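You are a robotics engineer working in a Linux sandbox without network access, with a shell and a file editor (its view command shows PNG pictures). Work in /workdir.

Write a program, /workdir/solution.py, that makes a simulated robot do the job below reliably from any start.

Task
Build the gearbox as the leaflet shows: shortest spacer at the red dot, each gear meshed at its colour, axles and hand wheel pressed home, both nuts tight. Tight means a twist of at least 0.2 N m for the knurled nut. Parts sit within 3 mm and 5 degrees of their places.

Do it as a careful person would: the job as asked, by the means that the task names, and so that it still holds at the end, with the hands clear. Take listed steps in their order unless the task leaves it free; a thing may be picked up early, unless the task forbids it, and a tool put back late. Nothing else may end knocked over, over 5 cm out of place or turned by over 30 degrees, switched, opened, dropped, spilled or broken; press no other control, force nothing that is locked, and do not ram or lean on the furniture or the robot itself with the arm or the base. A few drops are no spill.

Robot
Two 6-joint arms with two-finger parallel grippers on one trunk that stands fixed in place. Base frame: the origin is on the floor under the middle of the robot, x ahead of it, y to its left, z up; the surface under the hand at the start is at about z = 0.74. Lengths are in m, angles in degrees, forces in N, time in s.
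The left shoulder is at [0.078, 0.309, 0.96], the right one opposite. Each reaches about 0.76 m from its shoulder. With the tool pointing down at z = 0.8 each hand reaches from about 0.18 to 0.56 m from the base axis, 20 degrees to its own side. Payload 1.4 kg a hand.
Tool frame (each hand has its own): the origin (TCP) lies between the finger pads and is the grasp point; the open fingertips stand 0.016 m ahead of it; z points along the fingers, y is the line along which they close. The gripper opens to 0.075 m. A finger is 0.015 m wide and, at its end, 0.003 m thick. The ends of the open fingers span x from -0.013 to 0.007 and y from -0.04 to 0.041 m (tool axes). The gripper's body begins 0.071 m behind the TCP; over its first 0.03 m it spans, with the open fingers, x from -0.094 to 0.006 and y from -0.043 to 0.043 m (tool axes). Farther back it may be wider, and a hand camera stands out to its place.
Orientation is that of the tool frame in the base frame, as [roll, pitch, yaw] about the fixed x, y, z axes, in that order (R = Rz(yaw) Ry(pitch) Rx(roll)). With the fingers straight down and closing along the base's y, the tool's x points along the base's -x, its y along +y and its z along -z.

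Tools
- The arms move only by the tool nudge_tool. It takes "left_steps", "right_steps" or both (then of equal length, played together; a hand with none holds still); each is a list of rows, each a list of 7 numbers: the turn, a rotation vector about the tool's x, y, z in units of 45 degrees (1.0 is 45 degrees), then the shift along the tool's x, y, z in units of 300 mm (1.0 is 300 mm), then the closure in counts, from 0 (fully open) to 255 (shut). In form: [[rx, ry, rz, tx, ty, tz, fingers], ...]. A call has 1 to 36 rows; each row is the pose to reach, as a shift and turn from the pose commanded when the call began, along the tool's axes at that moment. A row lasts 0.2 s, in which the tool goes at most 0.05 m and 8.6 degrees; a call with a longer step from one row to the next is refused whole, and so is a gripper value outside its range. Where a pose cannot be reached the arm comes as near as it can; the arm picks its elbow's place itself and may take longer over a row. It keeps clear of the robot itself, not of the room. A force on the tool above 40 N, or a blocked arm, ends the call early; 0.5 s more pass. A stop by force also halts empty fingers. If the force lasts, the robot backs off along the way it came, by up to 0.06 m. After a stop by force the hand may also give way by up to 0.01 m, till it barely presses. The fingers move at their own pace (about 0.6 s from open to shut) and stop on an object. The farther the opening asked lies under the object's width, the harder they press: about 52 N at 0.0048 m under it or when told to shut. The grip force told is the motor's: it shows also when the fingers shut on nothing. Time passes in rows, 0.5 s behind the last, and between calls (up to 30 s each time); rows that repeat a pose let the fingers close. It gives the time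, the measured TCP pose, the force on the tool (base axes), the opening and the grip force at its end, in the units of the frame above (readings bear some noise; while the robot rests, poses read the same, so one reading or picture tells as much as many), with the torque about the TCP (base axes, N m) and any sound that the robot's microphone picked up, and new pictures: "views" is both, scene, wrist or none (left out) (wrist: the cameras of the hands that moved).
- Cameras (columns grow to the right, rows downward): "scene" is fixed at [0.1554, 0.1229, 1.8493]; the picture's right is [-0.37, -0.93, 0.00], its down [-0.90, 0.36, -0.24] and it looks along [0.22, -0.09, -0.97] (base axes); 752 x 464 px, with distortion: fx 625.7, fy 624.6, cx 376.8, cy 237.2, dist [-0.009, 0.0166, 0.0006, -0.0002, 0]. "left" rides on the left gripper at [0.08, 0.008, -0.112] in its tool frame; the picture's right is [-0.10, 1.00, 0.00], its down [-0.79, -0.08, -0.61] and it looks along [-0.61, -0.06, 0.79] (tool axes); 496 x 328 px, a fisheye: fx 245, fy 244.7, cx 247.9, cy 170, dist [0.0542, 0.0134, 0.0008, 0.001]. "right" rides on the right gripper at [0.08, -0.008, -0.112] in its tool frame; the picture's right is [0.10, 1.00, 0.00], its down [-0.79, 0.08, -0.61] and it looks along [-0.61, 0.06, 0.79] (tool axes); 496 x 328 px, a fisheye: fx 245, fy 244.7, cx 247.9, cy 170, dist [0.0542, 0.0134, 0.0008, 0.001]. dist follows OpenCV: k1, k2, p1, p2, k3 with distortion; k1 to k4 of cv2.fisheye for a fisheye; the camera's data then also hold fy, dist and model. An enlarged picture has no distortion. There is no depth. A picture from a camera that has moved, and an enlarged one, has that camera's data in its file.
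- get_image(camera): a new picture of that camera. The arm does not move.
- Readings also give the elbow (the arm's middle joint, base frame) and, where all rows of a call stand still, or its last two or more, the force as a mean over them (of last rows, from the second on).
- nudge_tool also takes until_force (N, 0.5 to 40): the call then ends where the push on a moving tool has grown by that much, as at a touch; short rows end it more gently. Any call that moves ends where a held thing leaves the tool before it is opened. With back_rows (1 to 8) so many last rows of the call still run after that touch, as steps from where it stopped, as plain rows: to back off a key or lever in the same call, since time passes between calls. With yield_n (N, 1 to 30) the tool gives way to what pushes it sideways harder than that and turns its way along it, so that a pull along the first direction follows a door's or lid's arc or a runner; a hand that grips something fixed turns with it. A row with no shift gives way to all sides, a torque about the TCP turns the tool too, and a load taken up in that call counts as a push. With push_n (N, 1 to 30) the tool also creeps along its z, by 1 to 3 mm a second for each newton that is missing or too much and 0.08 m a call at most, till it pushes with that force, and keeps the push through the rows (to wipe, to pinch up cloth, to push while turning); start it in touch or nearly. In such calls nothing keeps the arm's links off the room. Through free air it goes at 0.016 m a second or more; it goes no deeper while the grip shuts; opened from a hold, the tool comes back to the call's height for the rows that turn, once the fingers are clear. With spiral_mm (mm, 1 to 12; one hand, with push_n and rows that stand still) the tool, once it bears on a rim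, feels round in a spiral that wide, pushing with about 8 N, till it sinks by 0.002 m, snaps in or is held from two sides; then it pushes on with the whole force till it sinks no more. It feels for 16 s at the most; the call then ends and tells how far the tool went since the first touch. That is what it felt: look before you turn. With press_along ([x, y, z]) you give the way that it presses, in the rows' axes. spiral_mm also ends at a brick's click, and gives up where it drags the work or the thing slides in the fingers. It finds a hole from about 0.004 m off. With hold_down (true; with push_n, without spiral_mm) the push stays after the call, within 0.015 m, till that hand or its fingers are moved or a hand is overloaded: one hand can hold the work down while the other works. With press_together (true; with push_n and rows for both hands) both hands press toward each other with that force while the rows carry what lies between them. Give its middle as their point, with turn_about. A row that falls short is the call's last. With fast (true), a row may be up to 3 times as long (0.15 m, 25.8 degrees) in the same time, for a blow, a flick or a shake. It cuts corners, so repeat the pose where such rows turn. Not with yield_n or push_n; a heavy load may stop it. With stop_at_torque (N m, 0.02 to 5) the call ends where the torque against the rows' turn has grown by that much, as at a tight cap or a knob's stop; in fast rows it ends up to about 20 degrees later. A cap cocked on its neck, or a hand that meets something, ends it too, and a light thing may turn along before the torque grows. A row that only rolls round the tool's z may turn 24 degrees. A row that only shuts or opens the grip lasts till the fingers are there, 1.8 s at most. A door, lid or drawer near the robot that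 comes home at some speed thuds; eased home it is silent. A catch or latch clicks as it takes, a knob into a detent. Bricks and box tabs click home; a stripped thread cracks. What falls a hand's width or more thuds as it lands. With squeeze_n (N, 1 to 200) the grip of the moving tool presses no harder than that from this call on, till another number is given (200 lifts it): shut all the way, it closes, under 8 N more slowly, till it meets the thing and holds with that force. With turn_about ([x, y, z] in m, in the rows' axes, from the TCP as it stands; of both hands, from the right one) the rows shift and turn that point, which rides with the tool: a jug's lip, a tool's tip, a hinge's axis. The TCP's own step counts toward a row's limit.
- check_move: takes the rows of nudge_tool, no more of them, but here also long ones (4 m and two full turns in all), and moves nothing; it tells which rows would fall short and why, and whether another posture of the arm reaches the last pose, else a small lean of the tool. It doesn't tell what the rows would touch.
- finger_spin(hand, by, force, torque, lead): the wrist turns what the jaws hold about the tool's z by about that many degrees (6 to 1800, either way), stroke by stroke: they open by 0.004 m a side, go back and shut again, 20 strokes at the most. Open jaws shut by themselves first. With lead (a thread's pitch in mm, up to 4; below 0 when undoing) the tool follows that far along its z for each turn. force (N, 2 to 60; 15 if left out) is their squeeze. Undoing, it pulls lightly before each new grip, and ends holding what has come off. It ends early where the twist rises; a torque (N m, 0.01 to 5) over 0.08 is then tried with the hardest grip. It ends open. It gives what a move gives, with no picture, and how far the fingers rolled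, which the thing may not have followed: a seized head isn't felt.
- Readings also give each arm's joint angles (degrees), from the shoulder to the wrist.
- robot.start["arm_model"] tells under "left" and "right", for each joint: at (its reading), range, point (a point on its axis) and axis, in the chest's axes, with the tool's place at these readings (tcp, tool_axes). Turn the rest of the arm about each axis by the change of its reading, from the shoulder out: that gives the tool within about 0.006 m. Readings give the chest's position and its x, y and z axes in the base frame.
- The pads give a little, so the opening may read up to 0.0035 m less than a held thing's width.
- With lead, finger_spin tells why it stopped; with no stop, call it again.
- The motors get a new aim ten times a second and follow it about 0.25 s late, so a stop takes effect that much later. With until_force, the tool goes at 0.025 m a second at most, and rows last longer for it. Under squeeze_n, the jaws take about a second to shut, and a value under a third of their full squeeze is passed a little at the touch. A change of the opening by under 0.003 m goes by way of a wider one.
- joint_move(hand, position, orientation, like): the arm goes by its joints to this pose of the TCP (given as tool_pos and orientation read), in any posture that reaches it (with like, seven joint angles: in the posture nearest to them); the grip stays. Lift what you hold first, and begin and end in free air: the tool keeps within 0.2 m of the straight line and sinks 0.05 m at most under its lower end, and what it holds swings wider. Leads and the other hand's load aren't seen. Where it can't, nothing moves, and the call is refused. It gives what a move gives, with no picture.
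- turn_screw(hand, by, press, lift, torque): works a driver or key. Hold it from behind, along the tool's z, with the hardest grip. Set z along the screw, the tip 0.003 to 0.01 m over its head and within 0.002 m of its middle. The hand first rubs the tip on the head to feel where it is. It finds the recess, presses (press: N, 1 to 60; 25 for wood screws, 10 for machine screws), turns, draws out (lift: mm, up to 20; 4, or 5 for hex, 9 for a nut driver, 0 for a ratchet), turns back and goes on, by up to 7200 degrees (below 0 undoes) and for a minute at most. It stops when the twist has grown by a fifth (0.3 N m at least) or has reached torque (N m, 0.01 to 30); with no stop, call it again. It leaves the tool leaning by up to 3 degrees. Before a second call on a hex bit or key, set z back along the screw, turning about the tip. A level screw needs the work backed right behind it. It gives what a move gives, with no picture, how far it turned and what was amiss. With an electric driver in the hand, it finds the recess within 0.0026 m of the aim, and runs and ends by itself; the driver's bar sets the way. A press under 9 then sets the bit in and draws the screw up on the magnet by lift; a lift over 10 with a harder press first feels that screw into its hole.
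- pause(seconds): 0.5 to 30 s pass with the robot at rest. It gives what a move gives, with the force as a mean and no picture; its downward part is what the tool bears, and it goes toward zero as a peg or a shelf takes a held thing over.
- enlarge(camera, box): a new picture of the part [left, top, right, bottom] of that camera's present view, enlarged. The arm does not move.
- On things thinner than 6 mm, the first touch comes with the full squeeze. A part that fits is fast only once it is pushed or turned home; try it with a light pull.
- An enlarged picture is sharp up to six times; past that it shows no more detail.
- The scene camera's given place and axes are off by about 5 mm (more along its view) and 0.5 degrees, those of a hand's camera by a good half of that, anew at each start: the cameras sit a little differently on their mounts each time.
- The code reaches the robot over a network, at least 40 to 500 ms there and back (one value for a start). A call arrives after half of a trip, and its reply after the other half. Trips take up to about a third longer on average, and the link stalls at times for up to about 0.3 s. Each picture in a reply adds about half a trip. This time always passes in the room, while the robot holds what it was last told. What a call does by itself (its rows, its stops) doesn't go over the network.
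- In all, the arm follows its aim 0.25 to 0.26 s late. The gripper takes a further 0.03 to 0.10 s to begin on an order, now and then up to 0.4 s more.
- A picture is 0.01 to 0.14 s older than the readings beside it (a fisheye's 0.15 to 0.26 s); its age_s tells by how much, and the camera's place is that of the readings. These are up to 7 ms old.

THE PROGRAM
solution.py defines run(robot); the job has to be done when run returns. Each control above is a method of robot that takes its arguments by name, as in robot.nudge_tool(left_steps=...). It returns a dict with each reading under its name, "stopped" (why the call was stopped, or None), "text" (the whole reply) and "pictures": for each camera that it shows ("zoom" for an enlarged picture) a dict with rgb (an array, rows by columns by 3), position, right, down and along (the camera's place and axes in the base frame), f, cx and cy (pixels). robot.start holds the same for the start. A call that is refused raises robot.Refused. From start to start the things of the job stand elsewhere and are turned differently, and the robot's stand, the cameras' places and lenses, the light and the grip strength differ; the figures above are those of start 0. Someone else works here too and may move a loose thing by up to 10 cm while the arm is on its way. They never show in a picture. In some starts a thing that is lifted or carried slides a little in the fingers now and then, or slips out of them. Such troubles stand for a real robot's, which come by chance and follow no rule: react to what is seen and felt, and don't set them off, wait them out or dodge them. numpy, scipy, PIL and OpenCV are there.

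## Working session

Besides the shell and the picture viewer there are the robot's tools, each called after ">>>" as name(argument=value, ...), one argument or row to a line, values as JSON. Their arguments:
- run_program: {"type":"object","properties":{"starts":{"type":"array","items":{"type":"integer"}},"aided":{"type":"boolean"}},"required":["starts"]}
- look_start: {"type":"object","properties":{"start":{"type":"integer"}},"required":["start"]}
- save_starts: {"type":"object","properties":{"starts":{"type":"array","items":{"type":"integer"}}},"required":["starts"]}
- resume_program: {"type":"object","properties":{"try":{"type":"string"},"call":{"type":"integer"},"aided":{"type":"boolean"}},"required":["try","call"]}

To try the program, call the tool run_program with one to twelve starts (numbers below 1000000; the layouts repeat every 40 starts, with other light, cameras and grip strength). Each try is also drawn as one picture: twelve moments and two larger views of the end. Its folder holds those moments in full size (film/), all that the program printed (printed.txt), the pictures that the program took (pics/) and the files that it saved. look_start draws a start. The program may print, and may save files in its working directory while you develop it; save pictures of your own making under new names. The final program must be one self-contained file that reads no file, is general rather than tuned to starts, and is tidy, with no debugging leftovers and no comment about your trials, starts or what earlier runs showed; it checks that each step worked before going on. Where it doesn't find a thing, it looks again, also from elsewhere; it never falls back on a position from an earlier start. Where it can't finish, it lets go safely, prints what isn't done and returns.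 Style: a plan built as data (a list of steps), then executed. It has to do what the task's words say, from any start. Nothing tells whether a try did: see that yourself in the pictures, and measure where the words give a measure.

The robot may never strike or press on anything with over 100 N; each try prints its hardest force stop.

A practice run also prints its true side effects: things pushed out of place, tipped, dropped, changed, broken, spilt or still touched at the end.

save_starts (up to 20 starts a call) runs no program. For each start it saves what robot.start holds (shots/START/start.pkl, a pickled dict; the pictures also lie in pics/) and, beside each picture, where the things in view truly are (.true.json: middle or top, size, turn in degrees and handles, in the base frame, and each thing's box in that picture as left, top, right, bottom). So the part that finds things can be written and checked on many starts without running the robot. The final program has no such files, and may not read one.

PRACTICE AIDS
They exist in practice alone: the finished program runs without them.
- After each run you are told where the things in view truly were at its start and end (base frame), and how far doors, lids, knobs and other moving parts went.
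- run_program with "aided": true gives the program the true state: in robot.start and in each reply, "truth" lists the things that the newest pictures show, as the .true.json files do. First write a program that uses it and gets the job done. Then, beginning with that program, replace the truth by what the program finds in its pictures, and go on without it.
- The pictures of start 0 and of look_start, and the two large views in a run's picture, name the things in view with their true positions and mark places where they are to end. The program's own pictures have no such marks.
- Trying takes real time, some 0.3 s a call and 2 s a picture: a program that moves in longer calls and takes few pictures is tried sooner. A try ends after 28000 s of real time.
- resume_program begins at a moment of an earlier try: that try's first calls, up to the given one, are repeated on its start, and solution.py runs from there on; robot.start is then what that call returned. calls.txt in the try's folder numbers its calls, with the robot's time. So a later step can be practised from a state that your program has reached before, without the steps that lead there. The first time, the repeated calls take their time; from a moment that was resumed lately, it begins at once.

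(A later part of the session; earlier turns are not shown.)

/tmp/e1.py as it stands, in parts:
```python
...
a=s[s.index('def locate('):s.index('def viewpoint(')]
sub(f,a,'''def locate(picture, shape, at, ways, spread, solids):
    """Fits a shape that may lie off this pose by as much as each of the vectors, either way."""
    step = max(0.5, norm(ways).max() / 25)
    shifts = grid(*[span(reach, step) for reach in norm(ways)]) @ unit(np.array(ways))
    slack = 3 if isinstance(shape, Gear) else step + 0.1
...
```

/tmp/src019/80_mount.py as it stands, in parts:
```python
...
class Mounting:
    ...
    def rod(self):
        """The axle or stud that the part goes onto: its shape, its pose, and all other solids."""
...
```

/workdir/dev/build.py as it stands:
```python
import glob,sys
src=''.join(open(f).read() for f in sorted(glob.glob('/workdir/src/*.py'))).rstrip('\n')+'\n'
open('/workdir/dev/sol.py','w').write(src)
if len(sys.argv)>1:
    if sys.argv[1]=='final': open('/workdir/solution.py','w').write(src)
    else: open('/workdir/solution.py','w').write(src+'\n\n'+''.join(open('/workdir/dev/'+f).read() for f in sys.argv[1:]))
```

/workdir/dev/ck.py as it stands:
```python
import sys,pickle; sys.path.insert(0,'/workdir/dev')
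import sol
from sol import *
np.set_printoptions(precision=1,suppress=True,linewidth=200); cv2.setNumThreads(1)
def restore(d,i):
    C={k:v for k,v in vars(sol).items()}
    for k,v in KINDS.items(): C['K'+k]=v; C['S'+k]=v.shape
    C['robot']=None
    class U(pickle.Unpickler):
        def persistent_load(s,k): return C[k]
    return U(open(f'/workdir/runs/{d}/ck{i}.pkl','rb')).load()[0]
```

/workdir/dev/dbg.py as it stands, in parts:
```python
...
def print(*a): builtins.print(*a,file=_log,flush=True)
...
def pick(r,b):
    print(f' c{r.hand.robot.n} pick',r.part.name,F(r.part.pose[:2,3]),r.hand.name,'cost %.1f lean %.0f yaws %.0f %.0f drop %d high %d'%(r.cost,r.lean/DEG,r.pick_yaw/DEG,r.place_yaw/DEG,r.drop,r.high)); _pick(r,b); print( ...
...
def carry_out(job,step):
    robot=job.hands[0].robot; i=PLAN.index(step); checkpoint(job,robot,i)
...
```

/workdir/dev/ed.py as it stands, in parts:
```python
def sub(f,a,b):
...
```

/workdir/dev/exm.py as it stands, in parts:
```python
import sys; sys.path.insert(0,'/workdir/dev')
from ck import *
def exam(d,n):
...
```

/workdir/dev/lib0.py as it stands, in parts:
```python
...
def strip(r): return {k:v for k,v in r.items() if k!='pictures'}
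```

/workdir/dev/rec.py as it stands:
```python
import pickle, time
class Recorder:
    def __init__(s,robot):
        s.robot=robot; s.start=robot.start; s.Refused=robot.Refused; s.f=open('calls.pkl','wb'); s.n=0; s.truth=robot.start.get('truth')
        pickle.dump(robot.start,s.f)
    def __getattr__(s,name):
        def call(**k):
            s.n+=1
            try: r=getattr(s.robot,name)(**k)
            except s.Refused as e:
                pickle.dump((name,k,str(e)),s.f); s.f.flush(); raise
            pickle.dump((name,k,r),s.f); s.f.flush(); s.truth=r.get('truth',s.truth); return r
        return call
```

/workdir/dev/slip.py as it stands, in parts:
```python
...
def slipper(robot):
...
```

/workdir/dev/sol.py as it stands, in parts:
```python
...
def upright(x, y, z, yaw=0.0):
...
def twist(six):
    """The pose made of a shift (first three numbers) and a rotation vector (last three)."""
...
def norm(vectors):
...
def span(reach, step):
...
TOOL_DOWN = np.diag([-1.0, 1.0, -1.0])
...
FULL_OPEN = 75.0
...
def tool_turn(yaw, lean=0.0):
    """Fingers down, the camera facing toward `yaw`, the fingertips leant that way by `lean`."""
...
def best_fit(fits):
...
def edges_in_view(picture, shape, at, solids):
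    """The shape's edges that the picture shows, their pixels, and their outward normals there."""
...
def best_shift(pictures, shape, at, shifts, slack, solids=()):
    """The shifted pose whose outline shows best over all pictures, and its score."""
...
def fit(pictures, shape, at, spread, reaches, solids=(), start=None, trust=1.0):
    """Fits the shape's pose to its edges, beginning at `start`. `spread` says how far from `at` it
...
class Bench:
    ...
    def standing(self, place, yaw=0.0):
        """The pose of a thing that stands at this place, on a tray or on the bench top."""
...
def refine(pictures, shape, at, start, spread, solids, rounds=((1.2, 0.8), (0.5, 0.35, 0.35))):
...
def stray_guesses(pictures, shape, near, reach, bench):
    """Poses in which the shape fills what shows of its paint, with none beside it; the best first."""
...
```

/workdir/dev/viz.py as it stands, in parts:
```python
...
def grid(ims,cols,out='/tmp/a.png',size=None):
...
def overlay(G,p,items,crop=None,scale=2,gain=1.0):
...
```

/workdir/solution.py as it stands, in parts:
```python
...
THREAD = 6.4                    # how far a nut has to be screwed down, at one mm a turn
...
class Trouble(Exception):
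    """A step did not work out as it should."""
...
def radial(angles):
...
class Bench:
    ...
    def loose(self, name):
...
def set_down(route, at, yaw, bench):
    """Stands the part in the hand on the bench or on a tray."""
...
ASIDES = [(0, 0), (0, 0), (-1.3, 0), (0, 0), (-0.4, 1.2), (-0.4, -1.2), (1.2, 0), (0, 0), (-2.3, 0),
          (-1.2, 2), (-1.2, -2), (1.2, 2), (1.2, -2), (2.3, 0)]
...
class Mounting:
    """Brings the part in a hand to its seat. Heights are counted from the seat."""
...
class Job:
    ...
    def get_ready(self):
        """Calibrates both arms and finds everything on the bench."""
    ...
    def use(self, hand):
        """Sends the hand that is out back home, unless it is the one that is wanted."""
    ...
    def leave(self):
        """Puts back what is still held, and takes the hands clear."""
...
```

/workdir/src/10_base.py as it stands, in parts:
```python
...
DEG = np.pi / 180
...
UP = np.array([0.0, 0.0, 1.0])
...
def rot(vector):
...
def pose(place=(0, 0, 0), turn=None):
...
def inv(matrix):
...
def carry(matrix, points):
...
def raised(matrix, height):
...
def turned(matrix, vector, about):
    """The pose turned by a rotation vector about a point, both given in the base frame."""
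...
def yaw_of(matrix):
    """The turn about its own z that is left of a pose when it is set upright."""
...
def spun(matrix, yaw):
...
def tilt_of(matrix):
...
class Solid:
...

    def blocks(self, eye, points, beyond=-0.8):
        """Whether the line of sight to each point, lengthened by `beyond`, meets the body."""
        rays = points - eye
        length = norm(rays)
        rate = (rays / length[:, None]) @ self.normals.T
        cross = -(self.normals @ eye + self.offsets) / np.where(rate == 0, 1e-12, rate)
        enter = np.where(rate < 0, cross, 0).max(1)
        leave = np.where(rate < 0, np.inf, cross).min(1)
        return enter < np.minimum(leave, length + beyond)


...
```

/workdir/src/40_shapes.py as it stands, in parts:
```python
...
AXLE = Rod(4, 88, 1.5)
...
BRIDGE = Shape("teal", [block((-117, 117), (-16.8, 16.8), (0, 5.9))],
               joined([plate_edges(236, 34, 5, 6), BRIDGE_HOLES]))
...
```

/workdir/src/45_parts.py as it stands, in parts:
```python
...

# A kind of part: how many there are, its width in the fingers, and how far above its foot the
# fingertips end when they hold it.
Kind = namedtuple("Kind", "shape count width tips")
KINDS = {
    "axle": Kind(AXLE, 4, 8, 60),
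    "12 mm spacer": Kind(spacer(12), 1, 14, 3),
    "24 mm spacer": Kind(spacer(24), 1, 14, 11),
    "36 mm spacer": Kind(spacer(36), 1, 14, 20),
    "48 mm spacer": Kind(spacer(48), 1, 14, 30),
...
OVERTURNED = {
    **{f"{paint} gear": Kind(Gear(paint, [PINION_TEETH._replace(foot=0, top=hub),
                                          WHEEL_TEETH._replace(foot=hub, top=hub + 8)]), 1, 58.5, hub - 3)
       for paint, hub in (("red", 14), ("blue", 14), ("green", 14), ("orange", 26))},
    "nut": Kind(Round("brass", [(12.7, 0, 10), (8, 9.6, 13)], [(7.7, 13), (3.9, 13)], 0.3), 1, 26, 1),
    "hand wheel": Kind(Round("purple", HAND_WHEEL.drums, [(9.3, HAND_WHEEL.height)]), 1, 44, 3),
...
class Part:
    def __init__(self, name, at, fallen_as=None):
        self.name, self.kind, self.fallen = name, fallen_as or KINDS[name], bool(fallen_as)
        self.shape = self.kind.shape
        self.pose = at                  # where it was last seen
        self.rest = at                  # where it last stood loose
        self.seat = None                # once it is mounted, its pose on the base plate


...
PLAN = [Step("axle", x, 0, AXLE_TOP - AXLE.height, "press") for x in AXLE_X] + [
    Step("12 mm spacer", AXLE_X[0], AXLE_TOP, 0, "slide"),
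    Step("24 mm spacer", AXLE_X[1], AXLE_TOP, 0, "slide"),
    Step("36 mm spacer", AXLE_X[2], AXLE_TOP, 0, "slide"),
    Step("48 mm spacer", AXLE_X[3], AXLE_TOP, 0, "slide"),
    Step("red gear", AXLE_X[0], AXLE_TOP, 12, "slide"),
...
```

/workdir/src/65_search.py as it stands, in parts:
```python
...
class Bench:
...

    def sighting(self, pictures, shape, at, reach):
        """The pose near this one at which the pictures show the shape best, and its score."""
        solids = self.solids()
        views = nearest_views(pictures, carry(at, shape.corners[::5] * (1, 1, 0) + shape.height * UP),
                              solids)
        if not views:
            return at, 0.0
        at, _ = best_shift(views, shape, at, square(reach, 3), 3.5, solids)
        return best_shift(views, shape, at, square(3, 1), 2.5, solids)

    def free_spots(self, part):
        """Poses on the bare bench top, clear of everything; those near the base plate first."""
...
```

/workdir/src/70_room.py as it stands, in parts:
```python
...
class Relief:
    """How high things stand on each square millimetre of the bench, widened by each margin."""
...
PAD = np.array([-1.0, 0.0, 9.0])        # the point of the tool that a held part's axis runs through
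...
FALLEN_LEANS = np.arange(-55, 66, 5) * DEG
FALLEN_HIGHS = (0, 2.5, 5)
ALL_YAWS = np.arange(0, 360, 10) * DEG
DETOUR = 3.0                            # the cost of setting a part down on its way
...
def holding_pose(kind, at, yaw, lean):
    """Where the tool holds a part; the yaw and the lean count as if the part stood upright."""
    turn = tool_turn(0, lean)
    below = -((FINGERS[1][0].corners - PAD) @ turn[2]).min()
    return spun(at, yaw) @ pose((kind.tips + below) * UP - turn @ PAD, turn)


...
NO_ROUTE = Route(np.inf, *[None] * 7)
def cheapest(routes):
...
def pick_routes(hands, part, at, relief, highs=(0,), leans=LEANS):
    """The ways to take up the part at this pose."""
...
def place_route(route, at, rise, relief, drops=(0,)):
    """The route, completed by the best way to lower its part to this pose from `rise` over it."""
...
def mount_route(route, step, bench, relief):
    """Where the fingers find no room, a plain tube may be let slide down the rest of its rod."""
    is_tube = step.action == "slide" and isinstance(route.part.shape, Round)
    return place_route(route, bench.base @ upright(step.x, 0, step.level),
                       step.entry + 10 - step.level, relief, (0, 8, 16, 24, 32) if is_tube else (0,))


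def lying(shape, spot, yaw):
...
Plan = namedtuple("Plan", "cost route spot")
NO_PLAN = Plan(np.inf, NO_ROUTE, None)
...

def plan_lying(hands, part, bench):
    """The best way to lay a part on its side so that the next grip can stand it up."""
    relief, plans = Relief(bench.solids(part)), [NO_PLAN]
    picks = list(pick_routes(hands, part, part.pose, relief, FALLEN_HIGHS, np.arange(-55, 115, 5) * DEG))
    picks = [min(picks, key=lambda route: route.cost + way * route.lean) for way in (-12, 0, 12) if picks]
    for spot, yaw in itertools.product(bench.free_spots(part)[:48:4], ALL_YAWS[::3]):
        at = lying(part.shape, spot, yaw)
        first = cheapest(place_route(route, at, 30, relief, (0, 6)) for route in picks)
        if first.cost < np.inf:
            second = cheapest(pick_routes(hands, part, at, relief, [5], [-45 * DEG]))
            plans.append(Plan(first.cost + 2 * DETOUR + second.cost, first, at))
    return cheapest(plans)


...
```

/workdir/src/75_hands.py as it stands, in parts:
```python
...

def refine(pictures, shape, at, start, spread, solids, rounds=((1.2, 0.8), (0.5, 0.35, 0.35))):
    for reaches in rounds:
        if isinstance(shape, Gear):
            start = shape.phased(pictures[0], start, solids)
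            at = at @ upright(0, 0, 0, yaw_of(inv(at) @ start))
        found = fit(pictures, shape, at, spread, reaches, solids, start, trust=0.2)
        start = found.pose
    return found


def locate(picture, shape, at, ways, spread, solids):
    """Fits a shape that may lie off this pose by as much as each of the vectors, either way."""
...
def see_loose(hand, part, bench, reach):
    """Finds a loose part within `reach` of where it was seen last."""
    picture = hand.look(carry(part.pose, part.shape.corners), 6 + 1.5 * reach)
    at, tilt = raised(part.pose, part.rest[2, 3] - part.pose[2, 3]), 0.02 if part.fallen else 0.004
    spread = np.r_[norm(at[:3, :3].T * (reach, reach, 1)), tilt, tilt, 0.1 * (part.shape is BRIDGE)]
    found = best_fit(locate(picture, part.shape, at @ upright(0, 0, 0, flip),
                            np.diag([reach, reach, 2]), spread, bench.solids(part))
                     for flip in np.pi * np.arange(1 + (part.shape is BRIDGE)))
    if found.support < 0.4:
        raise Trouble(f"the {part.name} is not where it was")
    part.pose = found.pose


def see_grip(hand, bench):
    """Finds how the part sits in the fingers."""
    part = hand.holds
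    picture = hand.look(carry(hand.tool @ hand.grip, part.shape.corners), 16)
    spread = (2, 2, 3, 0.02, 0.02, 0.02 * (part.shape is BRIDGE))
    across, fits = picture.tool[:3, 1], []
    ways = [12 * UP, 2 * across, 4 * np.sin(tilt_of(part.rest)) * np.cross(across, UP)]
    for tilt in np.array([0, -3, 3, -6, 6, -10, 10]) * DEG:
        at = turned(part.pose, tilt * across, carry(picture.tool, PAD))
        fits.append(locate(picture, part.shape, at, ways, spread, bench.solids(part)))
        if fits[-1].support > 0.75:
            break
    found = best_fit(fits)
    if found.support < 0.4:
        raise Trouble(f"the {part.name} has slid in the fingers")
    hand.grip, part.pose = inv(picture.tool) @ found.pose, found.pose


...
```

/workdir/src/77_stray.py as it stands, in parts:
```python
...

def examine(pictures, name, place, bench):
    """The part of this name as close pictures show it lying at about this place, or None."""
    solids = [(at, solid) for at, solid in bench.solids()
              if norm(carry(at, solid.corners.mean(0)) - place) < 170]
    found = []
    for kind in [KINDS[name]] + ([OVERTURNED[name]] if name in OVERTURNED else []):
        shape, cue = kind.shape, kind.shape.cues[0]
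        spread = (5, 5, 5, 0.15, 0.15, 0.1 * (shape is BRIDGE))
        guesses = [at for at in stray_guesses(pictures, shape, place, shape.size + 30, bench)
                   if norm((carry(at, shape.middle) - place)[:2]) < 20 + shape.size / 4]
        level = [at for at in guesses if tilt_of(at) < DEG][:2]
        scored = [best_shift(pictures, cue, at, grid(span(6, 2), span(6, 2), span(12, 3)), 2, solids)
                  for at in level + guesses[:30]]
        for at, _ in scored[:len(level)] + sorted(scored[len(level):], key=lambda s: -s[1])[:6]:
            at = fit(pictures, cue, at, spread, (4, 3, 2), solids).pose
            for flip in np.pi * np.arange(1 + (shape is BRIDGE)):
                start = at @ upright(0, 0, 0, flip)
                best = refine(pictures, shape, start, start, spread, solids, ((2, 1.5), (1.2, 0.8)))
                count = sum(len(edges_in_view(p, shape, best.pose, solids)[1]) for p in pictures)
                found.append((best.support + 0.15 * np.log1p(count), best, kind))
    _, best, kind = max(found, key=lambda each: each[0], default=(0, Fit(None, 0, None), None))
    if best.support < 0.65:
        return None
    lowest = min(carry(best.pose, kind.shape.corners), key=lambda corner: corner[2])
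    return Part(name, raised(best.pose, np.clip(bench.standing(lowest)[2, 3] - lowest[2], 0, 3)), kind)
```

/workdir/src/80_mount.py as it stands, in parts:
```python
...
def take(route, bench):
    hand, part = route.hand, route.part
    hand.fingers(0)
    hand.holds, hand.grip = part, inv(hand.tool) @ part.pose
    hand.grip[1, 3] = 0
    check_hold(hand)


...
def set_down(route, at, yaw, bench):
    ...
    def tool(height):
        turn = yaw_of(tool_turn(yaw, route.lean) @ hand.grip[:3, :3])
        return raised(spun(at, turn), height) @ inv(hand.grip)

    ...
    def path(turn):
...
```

View /tmp/a.png

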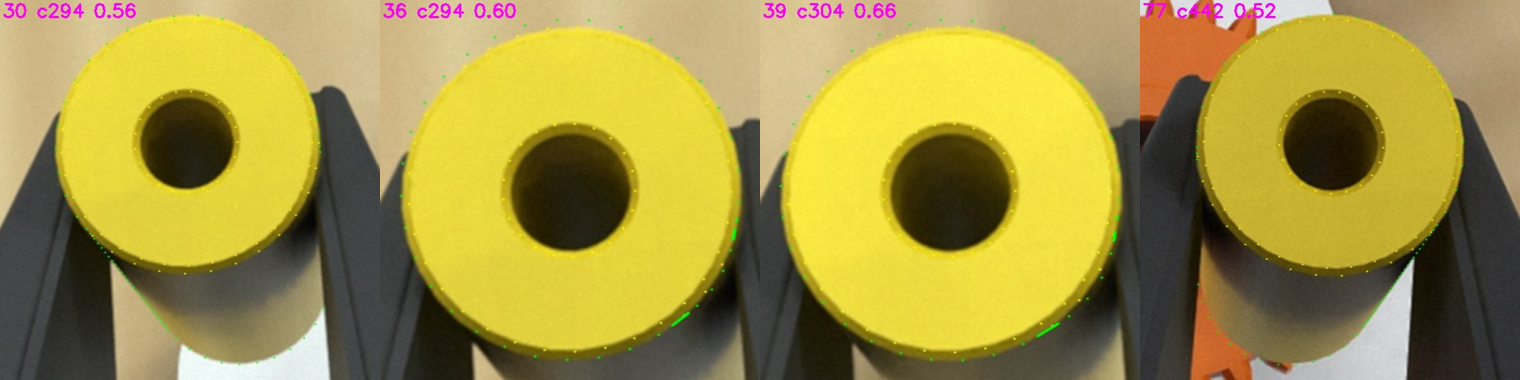

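```bash
cd /workdir; export OMP_NUM_THREADS=1; cp -r src state/src031; cat > /tmp/e.py <<'E'
import sys; sys.path.insert(0,'/workdir/dev')
from ed import sub
sub('src/45_parts.py','''# A kind of part: how many there are, its width in the fingers, and how far above its foot the
# fingertips end when they hold it.
Kind = namedtuple("Kind", "shape count width tips")''','''# A kind of part: how many there are, its width in the fingers, and how far above its foot the
# fingertips end when they hold it. For an unusual grip, another frame stands for the part's own.
Kind = namedtuple("Kind", "shape count width tips frame", defaults=[np.eye(4)])''')
sub('src/70_room.py','''    return spun(at, yaw) @ pose((kind.tips + below) * UP - turn @ PAD, turn)''','''    return spun(at, yaw) @ kind.frame @ pose((kind.tips + below) * UP - turn @ PAD, turn)''')
s=open('src/70_room.py').read()
s=s[:s.index('def plan_lying')]+'''def end_for_end(shape):
    return pose(2 * shape.middle, TOOL_DOWN)


def plan_lying(hands, part, step, bench):
    """The best way to lay a part on its side so that the next grip can stand it up."""
    relief, plans = Relief(bench.solids(part)), [NO_PLAN]
    picks = list(pick_routes(hands, part, part.pose, relief, FALLEN_HIGHS, LYING_LEANS))
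    picks = [min(picks, key=lambda route: route.cost + way * route.lean) for way in (-12, 0, 12) if picks]
    for spot, yaw in itertools.product(bench.free_spots(part)[:48:4], ALL_YAWS[::3]):
        at = lying(part.shape, spot, yaw)
        first = cheapest(place_route(route, at, 30, relief, (0, 6)) for route in picks)
        if first.cost < np.inf:
            laid = Part(part.name, at @ end_for_end(part.shape) if part.is_overturned else at)
            seconds = pick_routes(hands, laid, laid.pose, relief, [5],
                                  np.array([-50, 55] if part.shape is AXLE else [-45]) * DEG)
            if part.shape is AXLE:
                seconds = (mount_route(route, step, bench, relief) for route in seconds)
            plans.append(Plan(first.cost + 2 * DETOUR + cheapest(seconds).cost, first, at))
    return cheapest(plans)


def best_plan(hands, part, step, bench):
    """Tries the usual grip first, and others where it leads nowhere. A tube that lies may have either
    end for its top. The part is left with the grip and the top of the plan."""
    shape, usual = part.shape, (OVERTURNED if part.is_overturned else KINDS)[part.name]
    ways, ends = [] if part.is_overturned else [(plan_upright, usual)], [(part.pose, part.rest)]
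    if shape is BRIDGE:
        ways += [(plan_upright, usual._replace(frame=pose((x, 0, 0)))) for x in (15, -15, 30, -30)]
    elif part.is_overturned or tilt_of(part.pose) > 30 * DEG:
        crosswise = pose(shape.middle, rot((np.pi / 2, 0, 0)))
        ways += [(plan_lying, usual)] + [(plan_lying, Kind(shape, 1, shape.height, tips, crosswise))
                                         for tips in (-5, -1) if shape is not AXLE]
    if tilt_of(part.pose) > 50 * DEG and part.name not in OVERTURNED:
        ends.append((part.pose @ end_for_end(shape), part.rest @ end_for_end(shape)))
    for planner, part.kind in ways:
        plans = []
        for part.pose, part.rest in ends:
            plans.append(planner(hands, part, step, bench))
        part.pose, part.rest = ends[np.argmin([plan.cost for plan in plans])]
        if cheapest(plans).cost < np.inf:
            return cheapest(plans)
    part.kind = usual
    return NO_PLAN


'''
open('src/70_room.py','w').write(s)
sub('src/70_room.py','FALLEN_HIGHS = (0, 2.5, 5)','LYING_LEANS = np.arange(-55, 115, 5) * DEG\nFALLEN_HIGHS = (0, 2.5, 5)')
sub('src/70_room.py','''    """Where the fingers find no room, a plain tube may be let slide down the rest of its rod."""
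''','''    """Where the fingers find no room, a plain tube may be let slide down the rest of its rod. A long
    part is not mounted from a grip in which the camera sees it end on."""
    if route.part.shape.is_long and -48 * DEG < route.lean < -18 * DEG:
        return NO_ROUTE
''')
sub('src/45_parts.py','''        self.shape = self.kind.shape
''','''        self.shape = self.kind.shape
        self.is_overturned = self.shape is not KINDS[name].shape
''')
sub('src/80_mount.py','''    hand.grip[1, 3] = 0
''','''    hand.grip[1, 3] -= (hand.grip @ part.kind.frame)[1, 3]
''')
sub('src/80_mount.py','''        turn = yaw_of(tool_turn(yaw, route.lean) @ hand.grip[:3, :3])
        return raised(spun''','''        turn = yaw_of(holding_pose(kind, np.eye(4), yaw, route.lean) @ hand.grip)
        return raised(spun''')
sub('src/75_hands.py','''    for tilt in np.array([0, -3, 3, -6, 6, -10, 10]) * DEG:
        at = turned(part.pose, tilt * across, carry(picture.tool, PAD))
        fits.append(locate(picture, part.shape, at, ways, spread, bench.solids(part)))
        if fits[-1].support > 0.75:
            break
''','''    for tilt in np.array([0, -3, 3, -6, 6, -10, 10]) * DEG:
        at = turned(part.pose, tilt * across, carry(picture.tool, PAD))
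        found = locate(picture, part.shape, at, ways, spread, bench.solids(part))
        fits.append(found._replace(support=found.support - 0.7 * abs(tilt)))
        if found.support > 0.75:
            break
''')
sub('src/10_base.py','''    def blocks(self,''','''    def holds(self, points):
        return (points @ self.normals.T + self.offsets < 0).all(1)

    def blocks(self,''')
sub('src/77_stray.py','''                found.append((best.support + 0.15 * np.log1p(count), best, kind))
''','''                if not bench.fills(shape, best.pose):
                    found.append((best.support + 0.15 * np.log1p(count), best, kind))
''')
sub('src/65_search.py','''    def sighting(self,''','''    def fills(self, shape, at):
        """Whether the base plate or a known part takes up much of the shape's room at this pose."""
        points = carry(at, 0.8 * shape.corners + 0.2 * shape.middle)
        solids = self.solids(*(solid for _, solid in self.fixtures))
        return np.any([solid.holds(carry(inv(own), points)) for own, solid in solids], 0).mean() > 0.25

    def sighting(self,''')
E
python3 /tmp/e.py; grep -n "def best_fit" -A5 src/*.py; grep -n "is_long" src/40_shapes.py; python3 dev/build.py; cat > /tmp/t2.py <<'E'
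import sys,time; sys.path.insert(0,'/workdir/dev')
from exm import *
for d,n,i in ((80,705,14),(86,349,13),(98,246,5),(98,171,1),(86,398,13),(85,333,0),(84,146,3)):
  job,pics,name,place,_=exam(f'031_start{d}',n); b=job.bench
  for p in b.parts: p.is_overturned=False
  t=time.time(); part=examine(pics,name,place,b); print(d,n,name,part and carry(part.pose,part.shape.middle),'%.0fs'%(time.time()-t))
  if not part: continue
  b.parts.append(part); t=time.time(); c,r,s=best_plan(job.hands,part,PLAN[i],b)
  print('  cost %.1f'%c,r.hand and (r.hand.name,round(r.lean/DEG),r.high,r.drop,part.kind.width,part.kind.tips,part.kind.frame[:3,3]),s is not None and round(tilt_of(s)/DEG),'%.0fs'%(time.time()-t),flush=True)
E
python3 /tmp/t2.py
```

```text
src/30_vision.py:108:def best_fit(fits):
src/30_vision.py-109-    return max(fits, key=lambda found: found.support)
src/30_vision.py-110-
src/30_vision.py-111-
src/30_vision.py-112-def joined(pieces):
src/30_vision.py-113-    return Edges(*(np.concatenate(column) for column in zip(*pieces)))
12:        self.is_long = self.height > 0.8 * np.ptp(self.corners[:, 0])
80 705 bridge [365.2 273.9 758.8] 16s
  cost 6.4 ('right', 50, 8, 0, 34, -7, array([15.,  0.,  0.])) False 1s
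86 349 pillar [671.5  45.3 749.9] 2s
  cost 12.0 ('left', 40, 5, 0, np.float64(62.0), -1, array([ 0.,  0., 31.])) 90 33s
98 246 24 mm spacer [533.  254.8 751. ] 2s
  cost 16.8 ('left', 40, 2.5, 0, np.float64(24.0), -5, array([ 0.,  0., 12.])) 90 31s
98 171 axle None 3s
86 398 pillar None 2s
85 333 axle [531.8 229.6 744.1] 4s
  cost 4.5 ('left', -50, 5, 0, 8, 60, array([0., 0., 0.])) False 4s
84 146 axle [571.9 244.8 744.1] 4s
  cost 14.4 ('left', 95, 5, 0, 8, 60, array([0., 0., 0.])) 90 27s
```

```bash
cd /workdir; export OMP_NUM_THREADS=1; cat > /tmp/e.py <<'E'
import sys; sys.path.insert(0,'/workdir/dev')
s=open('src/70_room.py').read()
s=s[:s.index('def best_plan')]+'''def ways_to_take(part):
    """Planners, each with a kind of grip; the usual one first."""
    shape, usual = part.shape, (OVERTURNED if part.is_overturned else KINDS)[part.name]
    if not part.is_overturned:
        yield plan_upright, usual
    if shape is BRIDGE:
        for along in (15, -15, 30, -30):
            yield plan_upright, usual._replace(frame=pose((along, 0, 0)))
    elif part.is_overturned or tilt_of(part.pose) > 30 * DEG:
        yield plan_lying, usual
        for tips in (-5, -1) if shape.height < FULL_OPEN else ():
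            yield plan_lying, Kind(shape, 1, shape.height, tips, pose(shape.middle, rot((np.pi / 2, 0, 0))))


def best_plan(hands, part, step, bench):
    """Also leaves the part with that plan's kind of grip, and a lying tube with that end for its top."""
    ends, options = [(part.pose, part.rest)], []
    if tilt_of(part.pose) > 50 * DEG and part.name not in OVERTURNED:
        ends.append((part.pose @ end_for_end(part.shape), part.rest @ end_for_end(part.shape)))
    for rank, (planner, part.kind) in enumerate(list(ways_to_take(part))):
        for part.pose, part.rest in ends:
            plan = planner(hands, part, step, bench)
            options.append((plan.cost + rank / 2, plan, part.kind, part.pose, part.rest))
        cost, plan, part.kind, part.pose, part.rest = min(options, key=lambda option: option[0])
        if cost < (4 if part.shape is BRIDGE else 4 * DETOUR):
            break
    return plan


'''
open('src/70_room.py','w').write(s)
E
python3 /tmp/e.py; python3 dev/build.py; python3 /tmp/t2.py
```

```text
80 705 bridge [365.2 273.9 758.8] 15s
  cost 2.0 ('left', 0, 8, 0, 34, -7, array([-15.,   0.,   0.])) False 1s
86 349 pillar [671.5  45.3 749.9] 2s
  cost 12.0 ('left', 40, 5, 0, np.float64(62.0), -1, array([ 0.,  0., 31.])) 90 32s
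98 246 24 mm spacer [533.  254.8 751. ] 2s
  cost 14.1 ('left', 60, 2.5, 0, np.float64(24.0), -1, array([ 0.,  0., 12.])) 90 51s
98 171 axle None 3s
86 398 pillar None 2s
85 333 axle [531.8 229.6 744.1] 3s
  cost 4.5 ('left', -50, 5, 0, 8, 60, array([0., 0., 0.])) False 4s
84 146 axle [571.9 244.8 744.1] 4s
  cost 14.4 ('left', 95, 5, 0, 8, 60, array([0., 0., 0.])) 90 26s
```

```bash
cd /workdir; export OMP_NUM_THREADS=1; cat > /tmp/t3.py <<'E'
import sys,time; sys.path.insert(0,'/workdir/dev')
from exm import *
import viz
job,pics,name,place,truth=exam('031_start92',256); b=job.bench
print([t for t in truth if 'axle' in t['name']][:5])
G=stray_guesses(pics,AXLE,place,AXLE.size+30,b)
for g in G[:8]: print(carry(g,AXLE.middle),g[:3,2]*10)
_r=sol.refine; L=[]
def r(*a,**k):
    f=_r(*a,**k); L.append(f); print(carry(f.pose,AXLE.middle),f.pose[:3,2]*10,'%.2f'%f.support); return f
sol.refine=r
examine(pics,name,place,b)
f=best_fit(L)
viz.grid([viz.overlay(vars(sol),p,[(AXLE,f.pose,b.solids())],60,1,1.3) for p in pics],4,'/tmp/a.png',380)
E
python3 /tmp/t3.py | cut -c1-900
```

```text
[{'name': 'steel axle', 'centre': [0.482, 0.359, 0.788], 'size': [0.008, 0.008, 0.088], 'yaw': -93.0, 'tilt': 0, 'foot_top_z': [0.744, 0.832]}, {'name': 'steel axle', 'centre': [0.479, 0.304, 0.788], 'size': [0.008, 0.008, 0.088], 'yaw': -93.0, 'tilt': 0, 'foot_top_z': [0.744, 0.832]}, {'name': 'steel axle', 'centre': [0.492, 0.145, 0.754], 'size': [0.008, 0.008, 0.088], 'yaw': -158.0, 'tilt': 104, 'foot_top_z': [0.739, 0.768]}, {'name': 'steel axle', 'centre': [0.426, 0.008, 0.79], 'size': [0.008, 0.008, 0.088], 'yaw': -114.0, 'tilt': 0, 'foot_top_z': [0.746, 0.834]}]
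[491.9 150.8 756. ] [-3.7  8.6  3.4]
[489.4 155.8 756. ] [-3.9  9.   1.7]
[489.4 160.8 752. ] [ 3.1 -9.5  0. ]
[491.9 155.8 748. ] [-3.5  9.4  0. ]
[491.9 150.8 764. ] [-2.9  8.2  5. ]
[491.9 153.3 756. ] [-2.4  9.6  1.7]
[481.9 175.8 764. ] [-3.7  8.6  3.4]
[496.9 153.3 748. ] [-1.9  9.8  0. ]
[496.8 132.3 794.7] [ 0.3  0.4 10. ] 0.19
[497.7 133.2 832.2] [-0.5  0.5 10. ] 0.21
[491.5 153.1 751.4] [-3.6  8.7  3.3] 0.48
[463.2 167.8 752.7] [10.  -0.4 -0.1] 0.34
[490.9 155.6 751.6] [-3.8  8.9  2.3] 0.30
[492.  153.7 748.5] [ 3.4 -9.4 -0.6] 0.39
[492.1 152.2 757.9] [-3.7  9.2  1.2] 0.44
[491.6 153.  741.4] [ 3.4 -9.3  1. ] 0.41
```

View /tmp/a.png

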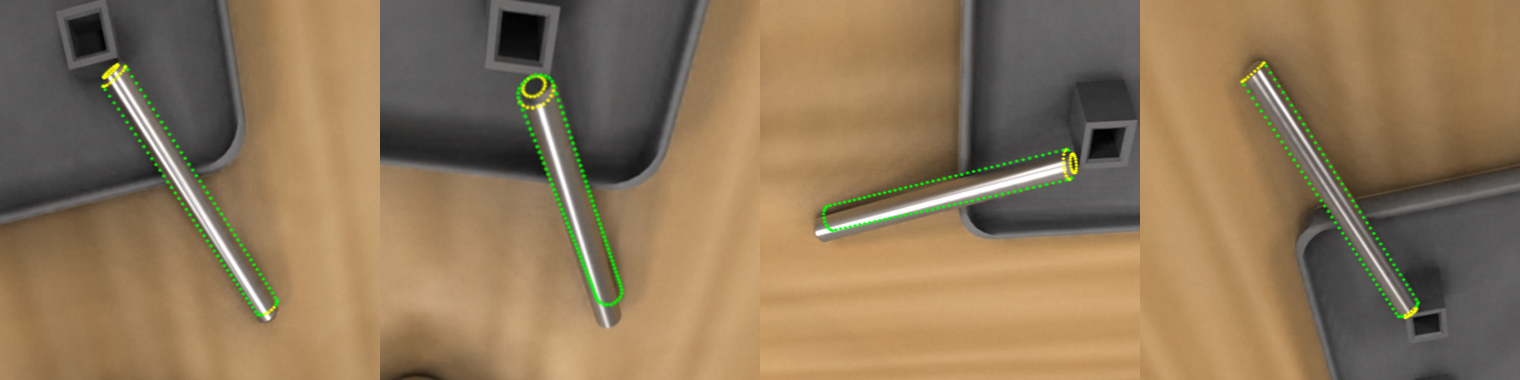

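```bash
cd /workdir; export OMP_NUM_THREADS=1; cat > /tmp/t3.py <<'E'
import sys,time; sys.path.insert(0,'/workdir/dev')
from exm import *
import viz
rows=[]
for d,n in ((92,256),(92,274),(92,283),(92,176),(92,266),(92,148),(92,157),(92,166),(92,184),(98,153),(98,162),(98,171),(84,220),(84,146),(85,333)):
  job,pics,name,place,truth=exam(f'031_start{d}',n); b=job.bench
  L=[]
  def r(*a,**k):
    f=refine(*a,**k); L.append(f); return f
  sol.refine=r
  examine(pics,name,place,b); L=[f for f in L if not b.fills(AXLE,f.pose)]
  f=best_fit(L); s0=f.support; rng=np.random.default_rng(0); t=time.time()
  solids = [(at, solid) for at, solid in b.solids() if norm(carry(at, solid.corners.mean(0)) - place) < 170]
  for i in range(20):
    st=f.pose@pose(AXLE.middle)@twist(rng.normal(size=6)*(1.5,1.5,3,.06,.06,0))@pose(-AXLE.middle)
    f=best_fit([f,refine(pics,AXLE,st,st,(5,5,5,.15,.15,0),solids,((2,1.5),(1.2,.8)))])
  print(d,n,'%.2f %.2f'%(s0,f.support),carry(f.pose,AXLE.middle),'%.0f'%(tilt_of(f.pose)/DEG),b.fills(AXLE,f.pose),'%.0fs'%(time.time()-t),flush=True)
  if f.support>.5: rows+=[viz.overlay(vars(sol),p,[(AXLE,f.pose,b.solids())],60,1,1.3) for p in pics]
viz.grid(rows,8,'/tmp/a.png',200)
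E
python3 /tmp/t3.py | cut -c1-900
```

```text
92 256 0.48 0.70 [491.5 151.6 753.9] 76 False 1s
92 274 0.54 0.55 [496.3 153.6 741.1] 85 False 1s
92 283 0.26 0.36 [502.2 125.  746.8] 76 False 1s
92 176 0.33 0.33 [452.6 161.9 858. ] 4 False 1s
92 266 0.20 0.25 [398.8 206.1 760.1] 72 False 1s
92 148 0.37 0.46 [515. 361. 751.] 89 False 1s
92 157 0.20 0.23 [441.4 208.8 834.3] 64 False 1s
92 166 0.15 0.35 [362.7 -36.9 804.4] 3 False 1s
92 184 0.28 0.34 [507.7 208.7 752.1] 89 False 1s
98 153 0.48 0.49 [411.6 199.  749.4] 89 False 1s
98 162 0.33 0.34 [420.2 239.5 824.5] 6 False 1s
98 171 0.58 0.58 [417.9  62.1 774. ] 1 False 1s
84 220 0.35 0.38 [560.8 501.  749.8] 92 False 1s
84 146 0.75 0.75 [571.9 244.8 742.3] 90 False 1s
85 333 0.76 0.76 [531.8 229.6 743.7] 90 False 1s
```

View /tmp/a.png

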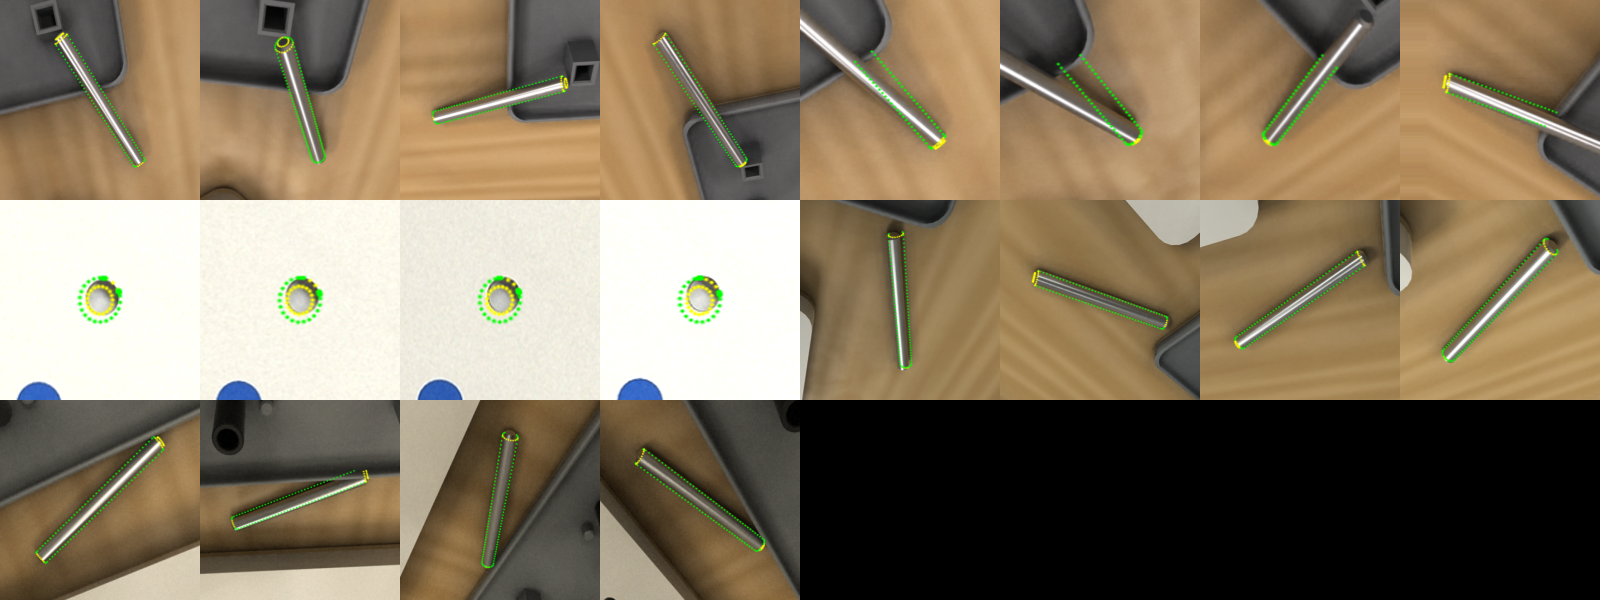

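```bash
cd /workdir; export OMP_NUM_THREADS=1; cat > /tmp/e.py <<'E'
s=open('src/77_stray.py').read()
s=s[:s.index('def examine')]+'''def stray_starts(pictures, shape, place, solids, bench):
    """Poses near this place from which to fit a shape that may lie in any way."""
    cue, shifts = shape.cues[0], grid(span(6, 2), span(6, 2), span(12, 3))
    guesses = [at for at in stray_guesses(pictures, shape, place, shape.size + 30, bench)
               if norm((carry(at, shape.middle) - place)[:2]) < 20 + shape.size / 4]
    level = [at for at in guesses if tilt_of(at) < DEG][:2]
    scored = [best_shift(pictures, cue, at, shifts, 2, solids) for at in level + guesses[:30]]
    for at, _ in scored[:len(level)] + sorted(scored[len(level):], key=lambda each: -each[1])[:6]:
        at = fit(pictures, cue, at, stray_spread(shape), (4, 3, 2), solids).pose
        yield from both_ways(shape, at)


def stray_spread(shape):
    return np.array([5, 5, 5, 0.15, 0.15, 0.1 * (shape is BRIDGE)])


def examine(pictures, name, place, bench):
    """The part of this name as close pictures show it lying at about this place, or None."""
    solids = [(at, solid) for at, solid in bench.solids()
              if norm(carry(at, solid.corners.mean(0)) - place) < 170]

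    def rated(kind, start):
        shape = kind.shape
        found = refine(pictures, shape, start, start, stray_spread(shape), solids,
                       ((2, 1.5), (1.2, 0.8)))
        count = sum(len(edges_in_view(picture, shape, found.pose, solids)[1]) for picture in pictures)
        return found.support + 0.15 * np.log1p(count) - bench.fills(shape, found.pose), found, kind

    kinds = [each[name] for each in (KINDS, OVERTURNED) if name in each]
    options = [rated(kind, start) for kind in kinds
               for start in stray_starts(pictures, kind.shape, place, solids, bench)]
    if not options:
        return None
    for jog in np.random.default_rng(0).normal(size=(30, 6)) * (1.5, 1.5, 3, 0.06, 0.06, 0):
        _, found, kind = max(options, key=lambda option: option[0])
        middle = pose(kind.shape.middle)
        options.append(rated(kind, found.pose @ middle @ twist(jog) @ inv(middle)))
    if found.support < 0.64 or bench.fills(kind.shape, found.pose):
        return None
    lowest = min(carry(found.pose, kind.shape.corners), key=lambda corner: corner[2])
    sunk = np.clip(bench.standing(lowest)[2, 3] - lowest[2], 0, 3)
    return Part(name, raised(found.pose, sunk), kind)


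'''
open('src/77_stray.py','w').write(s)
import sys; sys.path.insert(0,'/workdir/dev')
from ed import sub
sub('src/75_hands.py','''    found = best_fit(locate(picture, part.shape, at @ upright(0, 0, 0, flip),
                            np.diag([reach, reach, 2]), spread, bench.solids(part))
                     for flip in np.pi * np.arange(1 + (part.shape is BRIDGE)))
''','''    found = best_fit(locate(picture, part.shape, start, np.diag([reach, reach, 2]), spread,
                            bench.solids(part)) for start in both_ways(part.shape, at))
''')
sub('src/75_hands.py','''def refine(''','''def both_ways(shape, at):
    """The pose, and for the bridge, whose outline does not tell its ends apart, also its reverse."""
    return [at, at @ upright(0, 0, 0, np.pi)] if shape is BRIDGE else [at]


def refine(''')
E
python3 /tmp/e.py; python3 dev/build.py; cat > dev/t_ex.py <<'E'
import sys,time,glob,re; sys.path.insert(0,'/workdir/dev')
from exm import *
for f in sorted(glob.glob(f'/workdir/runs/{sys.argv[1]}_*/ex*.pkl'))[int(sys.argv[2])::2]:
  d=f.split('/')[3]; n=int(f.split('/ex')[1][:-4])
  job,pics,name,place,truth=exam(d,n); part=examine(pics,name,place,job.bench)
  old=next(l for l in open(f'/workdir/runs/{d}/log.txt') if f' c{n} EXAMINE' in l).split('] ',1)[1].strip()
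  print(d[9:],n,name,part and (carry(part.pose,part.shape.middle).round(),round(tilt_of(part.pose)/DEG),'over'*part.is_overturned),'| old',old[:38],flush=True)
E
(python3 dev/t_ex.py 031 0 > /tmp/o0 & python3 dev/t_ex.py 031 1 > /tmp/o1; wait); cat /tmp/o0 /tmp/o1 | sort | grep -v "None | old None" | sed 's/array//' | cut -c1-130
```

```text
80 208 orange gear (([ 419., -145.,  766.]), 8, '') | old ('[418.9 -145.4 765.6]', 'tilt 8', '')
80 283 pillar (([530., -56., 750.]), 90, '') | old ('[529.6 -55.8 750.0]', 'tilt 90', '')
80 378 pillar (([540., 105., 763.]), 117, '') | old ('[539.8 103.9 762.7]', 'tilt 117', ''
80 434 pillar (([274., -19., 750.]), 90, '') | old ('[273.6 -19.4 750.2]', 'tilt 90', '')
80 592 pillar None | old ('[534.2 45.7 793.0]', 'tilt 0', '') T
80 705 bridge (([365., 274., 759.]), 2, '') | old ('[365.2 273.9 758.8]', 'tilt 2', '') 
80 744 bridge (([365., 274., 759.]), 2, '') | old ('[365.2 274.1 758.6]', 'tilt 2', '') 
81 150 pillar (([ 441., -298.,  755.]), 90, '') | old ('[440.9 -297.5 755.3]', 'tilt 90', ''
81 229 pillar (([ 478., -258.,  762.]), 78, '') | old ('[478.2 -258.1 762.0]', 'tilt 78', ''
81 317 nut (([ 370., -145.,  752.]), 1, '') | old ('[369.6 -145.1 751.6]', 'tilt 1', '')
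82 172 48 mm spacer (([512., 336., 751.]), 90, '') | old ('[511.6 336.2 751.1]', 'tilt 90', '')
82 192 48 mm spacer (([299.,  72., 747.]), 90, '') | old ('[298.7 72.0 747.1]', 'tilt 90', '') 
82 326 hand wheel (([ 381., -294.,  753.]), 0, '') | old ('[381.4 -293.7 752.8]', 'tilt 0', '')
83 175 48 mm spacer (([537., 306., 768.]), 0, '') | old ('[536.7 305.8 768.0]', 'tilt 0', '') 
83 276 hand wheel (([ 550., -131.,  757.]), 15, '') | old ('[550.1 -131.3 757.0]', 'tilt 15', ''
84 146 axle (([572., 245., 744.]), 90, '') | old ('[571.9 244.8 744.1]', 'tilt 90', '')
84 229 axle (([534., 333., 788.]), 0, '') | old ('[534.5 332.7 788.0]', 'tilt 0', '') 
84 302 48 mm spacer (([505., 274., 765.]), 0, '') | old ('[505.3 274.3 764.5]', 'tilt 0', '') 
85 154 nut (([555., -94., 751.]), 0, '') | old ('[554.8 -94.5 751.2]', 'tilt 0', '') 
85 257 nut (([613.,   2., 748.]), 0, '') | old ('[613.1 1.9 747.5]', 'tilt 0', '') No
85 333 axle (([532., 230., 744.]), 90, '') | old ('[531.8 229.6 744.1]', 'tilt 90', '')
86 203 orange gear (([ 522., -140.,  761.]), 0, '') | old ('[522.4 -140.3 761.1]', 'tilt 0', '')
86 278 pillar None | old ('[671.4 45.3 750.3]', 'tilt 89', '') 
86 349 pillar (([671.,  45., 750.]), 90, '') | old ('[670.8 44.9 750.3]', 'tilt 91', '') 
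86 398 pillar None | old ('[465.9 57.4 793.0]', 'tilt 1', '') T
86 449 bridge (([451., 417., 759.]), 1, '') | old ('[450.5 417.2 758.6]', 'tilt 1', '') 
88 168 pillar (([ 522., -235.,  776.]), 0, '') | old ('[521.7 -234.6 775.5]', 'tilt 0', '')
88 241 pillar (([ 515., -181.,  776.]), 0, '') | old ('[515.4 -181.2 775.5]', 'tilt 0', '')
88 362 nut (([413., -82., 747.]), 1, '') | old ('[412.7 -82.4 747.3]', 'tilt 1', '') 
89 146 pillar (([572., 166., 750.]), 90, '') | old ('[571.6 165.6 750.2]', 'tilt 90', '')
89 195 pillar (([396., 131., 751.]), 91, '') | old ('[396.1 130.9 750.6]', 'tilt 91', '')
89 245 pillar (([ 429., -102.,  758.]), 82, '') | old ('[429.1 -101.8 757.9]', 'tilt 82', ''
89 698 nut (([ 490., -112.,  751.]), 0, '') | old ('[489.8 -112.2 750.5]', 'tilt 0', '')
90 146 pillar (([ 497., -211.,  755.]), 90, '') | old ('[496.9 -211.4 755.0]', 'tilt 90', ''
90 222 pillar (([ 583., -197.,  750.]), 90, '') | old ('[583.2 -196.8 750.2]', 'tilt 90', ''
90 298 nut (([ 419., -139.,  752.]), 1, '') | old ('[419.3 -139.1 751.6]', 'tilt 1', '')
92 256 axle (([492., 152., 754.]), 76, '') | old None T[492, 145, 739, 768, 104, -158.0
92 371 48 mm spacer (([430., 177., 768.]), 0, '') | old ('[430.3 177.2 768.1]', 'tilt 0', '') 
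98 171 axle None | old ('[417.7 62.5 760.5]', 'tilt 86', '') 
98 246 24 mm spacer (([533., 255., 751.]), 90, '') | old ('[533.0 254.8 751.0]', 'tilt 90', '')
98 286 24 mm spacer (([533., 255., 751.]), 90, '') | old ('[533.1 254.7 751.0]', 'tilt 90', '')
```

```bash
cd /workdir; export OMP_NUM_THREADS=1; sed -i 's/found.support < 0.64 or/found.support < 0.6 or/' src/77_stray.py
cat > dev/x_slip.py <<'E'
A=[(0,1),(1,0),(2,0),(3,0)]; B=[(12,1),(13,1),(14,1)]
SETS=[A,B,A,B,A,B,A,B,[(0,0),(4,0),(8,2)],[(15,2),(12,1),(13,0)],[(3,0),(7,1),(11,0),(17,2)],[(3,0),(7,0),(11,2)]]
def run(robot):
    import os
    robot=slipper(robot); job=Job(robot); want=[0]; _fetch=job.fetch
    def fetch(step):
        w=want[0]; want[0]=0
        if w<2: _fetch(step); robot.armed=bool(w); return
        b=job.bench; part=b.loose(step.part)[0]; rel=Relief(b.solids(part)); sh=part.shape; O=[]
        picks=sorted(pick_routes(job.hands,part,part.pose,rel,(0,4)),key=lambda r:r.cost-15*r.lean)[:2]
        for tilt in (125,115,105,95):
          for spot in b.free_spots(part)[:30:5]:
            for yaw in ALL_YAWS[::2]:
                turn=rot(tilt*DEG*radial(yaw)); at=pose((*(spot[:3,3]-turn@sh.middle)[:2],spot[2,3]+25-(sh.corners@turn[2]).min()),turn)
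                r=cheapest(place_route(r,at,30,rel) for r in picks); O.append((r.cost-tilt/3,r,at))
        _,r,at=min(O,key=lambda o:o[0]); job.use(r.hand); job.route=r; job.part=part; pick(r,b); set_down(r,at,r.place_yaw,b); part.fallen=True
        print('  SLIP tipped',tilt_of(at)/DEG); raise Trouble(f'the {part.name} slipped out of the fingers')
    Job.fetch=lambda s,step:fetch(step)
    Job.screw=lambda s,step:None
    _sw=Mounting.see_sway; Mounting.see_sway=lambda s:np.zeros(3) if s.part.shape is BRIDGE else _sw(s)
    for i in (9,11): PLAN[i]=PLAN[i]._replace(action='slide')
    for i in (15,16): PLAN[i]=PLAN[i]._replace(action='slide',level=68+THREAD)
    k=0
    while True:
        try: os.mkdir(f'/workdir/state/lock/{k}'); break
        except FileExistsError: k+=1
    try:
        job.get_ready(); print('SET',k)
        for i,want[0] in SETS[k%len(SETS)]:
            try: job.carry_out(PLAN[i])
            except Trouble as t:
                print('FAILED',i,t); job.leave()
                if i<12: break
    except Exception: print(traceback.format_exc())
    robot.get_image(camera='scene'); print('END',robot.n,round(time.time()-_t0))
ATTEMPTS=3; ASIDES=ASIDES[:7]
E
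rm -rf state/lock; mkdir -p state/lock; cat dev/fake.py | head -30; python3 dev/build.py rec.py dbg.py slip.py x_slip.py; python3 -c "import ast;ast.parse(open('solution.py').read())"; df -h /workdir | tail -1; du -sh runs
```

```text
"""logic smoke test: recorded calibration+survey, then perfect kinematics and vision"""
import sys; sys.path.insert(0,'/workdir/dev')
import sol, replay, time
from sol import *
class Fake(replay.Replay):
    live=False; calls=0
    def __getattr__(s,name):
        if not s.live: return super().__getattr__(name)
        def call(**k):
            s.calls+=1
            h=next(h for h in job.hands if h.name==k.get('camera') or h.name+'_steps' in k)
            if name!='nudge_tool':
                c=h.read@h.read_mount; d=dict(h.lens,position=c[:3,3]/1000,right=c[:3,0],down=c[:3,1],along=c[:3,2])
                return dict(pictures={h.name:d,'zoom':d})
            rows=np.array(k[h.name+'_steps']); r=rows[-1]; p=h.aim@twist(np.r_[r[3:6]*300,r[:3]*45*DEG])
            d=np.diff(np.vstack([np.zeros(7),rows]),axis=0); assert norm(d[:,3:6]).max()*300<50 and norm(d[:,:3]).max()*45<8.6*1.6,d
            w=75*(1-r[6]/255); w=w if w>1 else job.route.part.kind.width-1.5; stop=None
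            if 'stop_at_torque' in k:
                s.strokes+=1
                if s.strokes>16: p=h.read; stop='torque'
            return {'text':'','stopped':stop,h.name+'_tool_pos':p[:3,3]/1000,h.name+'_orientation':Rotation.from_matrix(p[:3,:3]).as_euler('xyz',degrees=True),h.name+'_grip_width':w/1000,h.name+'_ft_force':[0,0,0]}
        return call
for d in sys.argv[1:]:
    R=Fake(d); job=Job(R); t=time.time(); keep=sol.fit,sol.locate
    job.get_ready(); print(d,R.n,len(job.bench.parts),'%.0fs'%(time.time()-t)); R.live=True
    sol.fit=lambda p,sh,at,*a,**k:Fit(at,1,None); sol.locate=sol.fit
    for step in PLAN:
        R.strokes=0; job.attempt(step); print(step.part[:6],R.calls,job.route.hand.name[0],round(job.route.lean/DEG),end='; ',flush=True)
    job.leave(); print('%.0fs'%(time.time()-t)); sol.fit,sol.locate=keep
/dev/vda        252G   17G   65G  21% /
13G	runs
```

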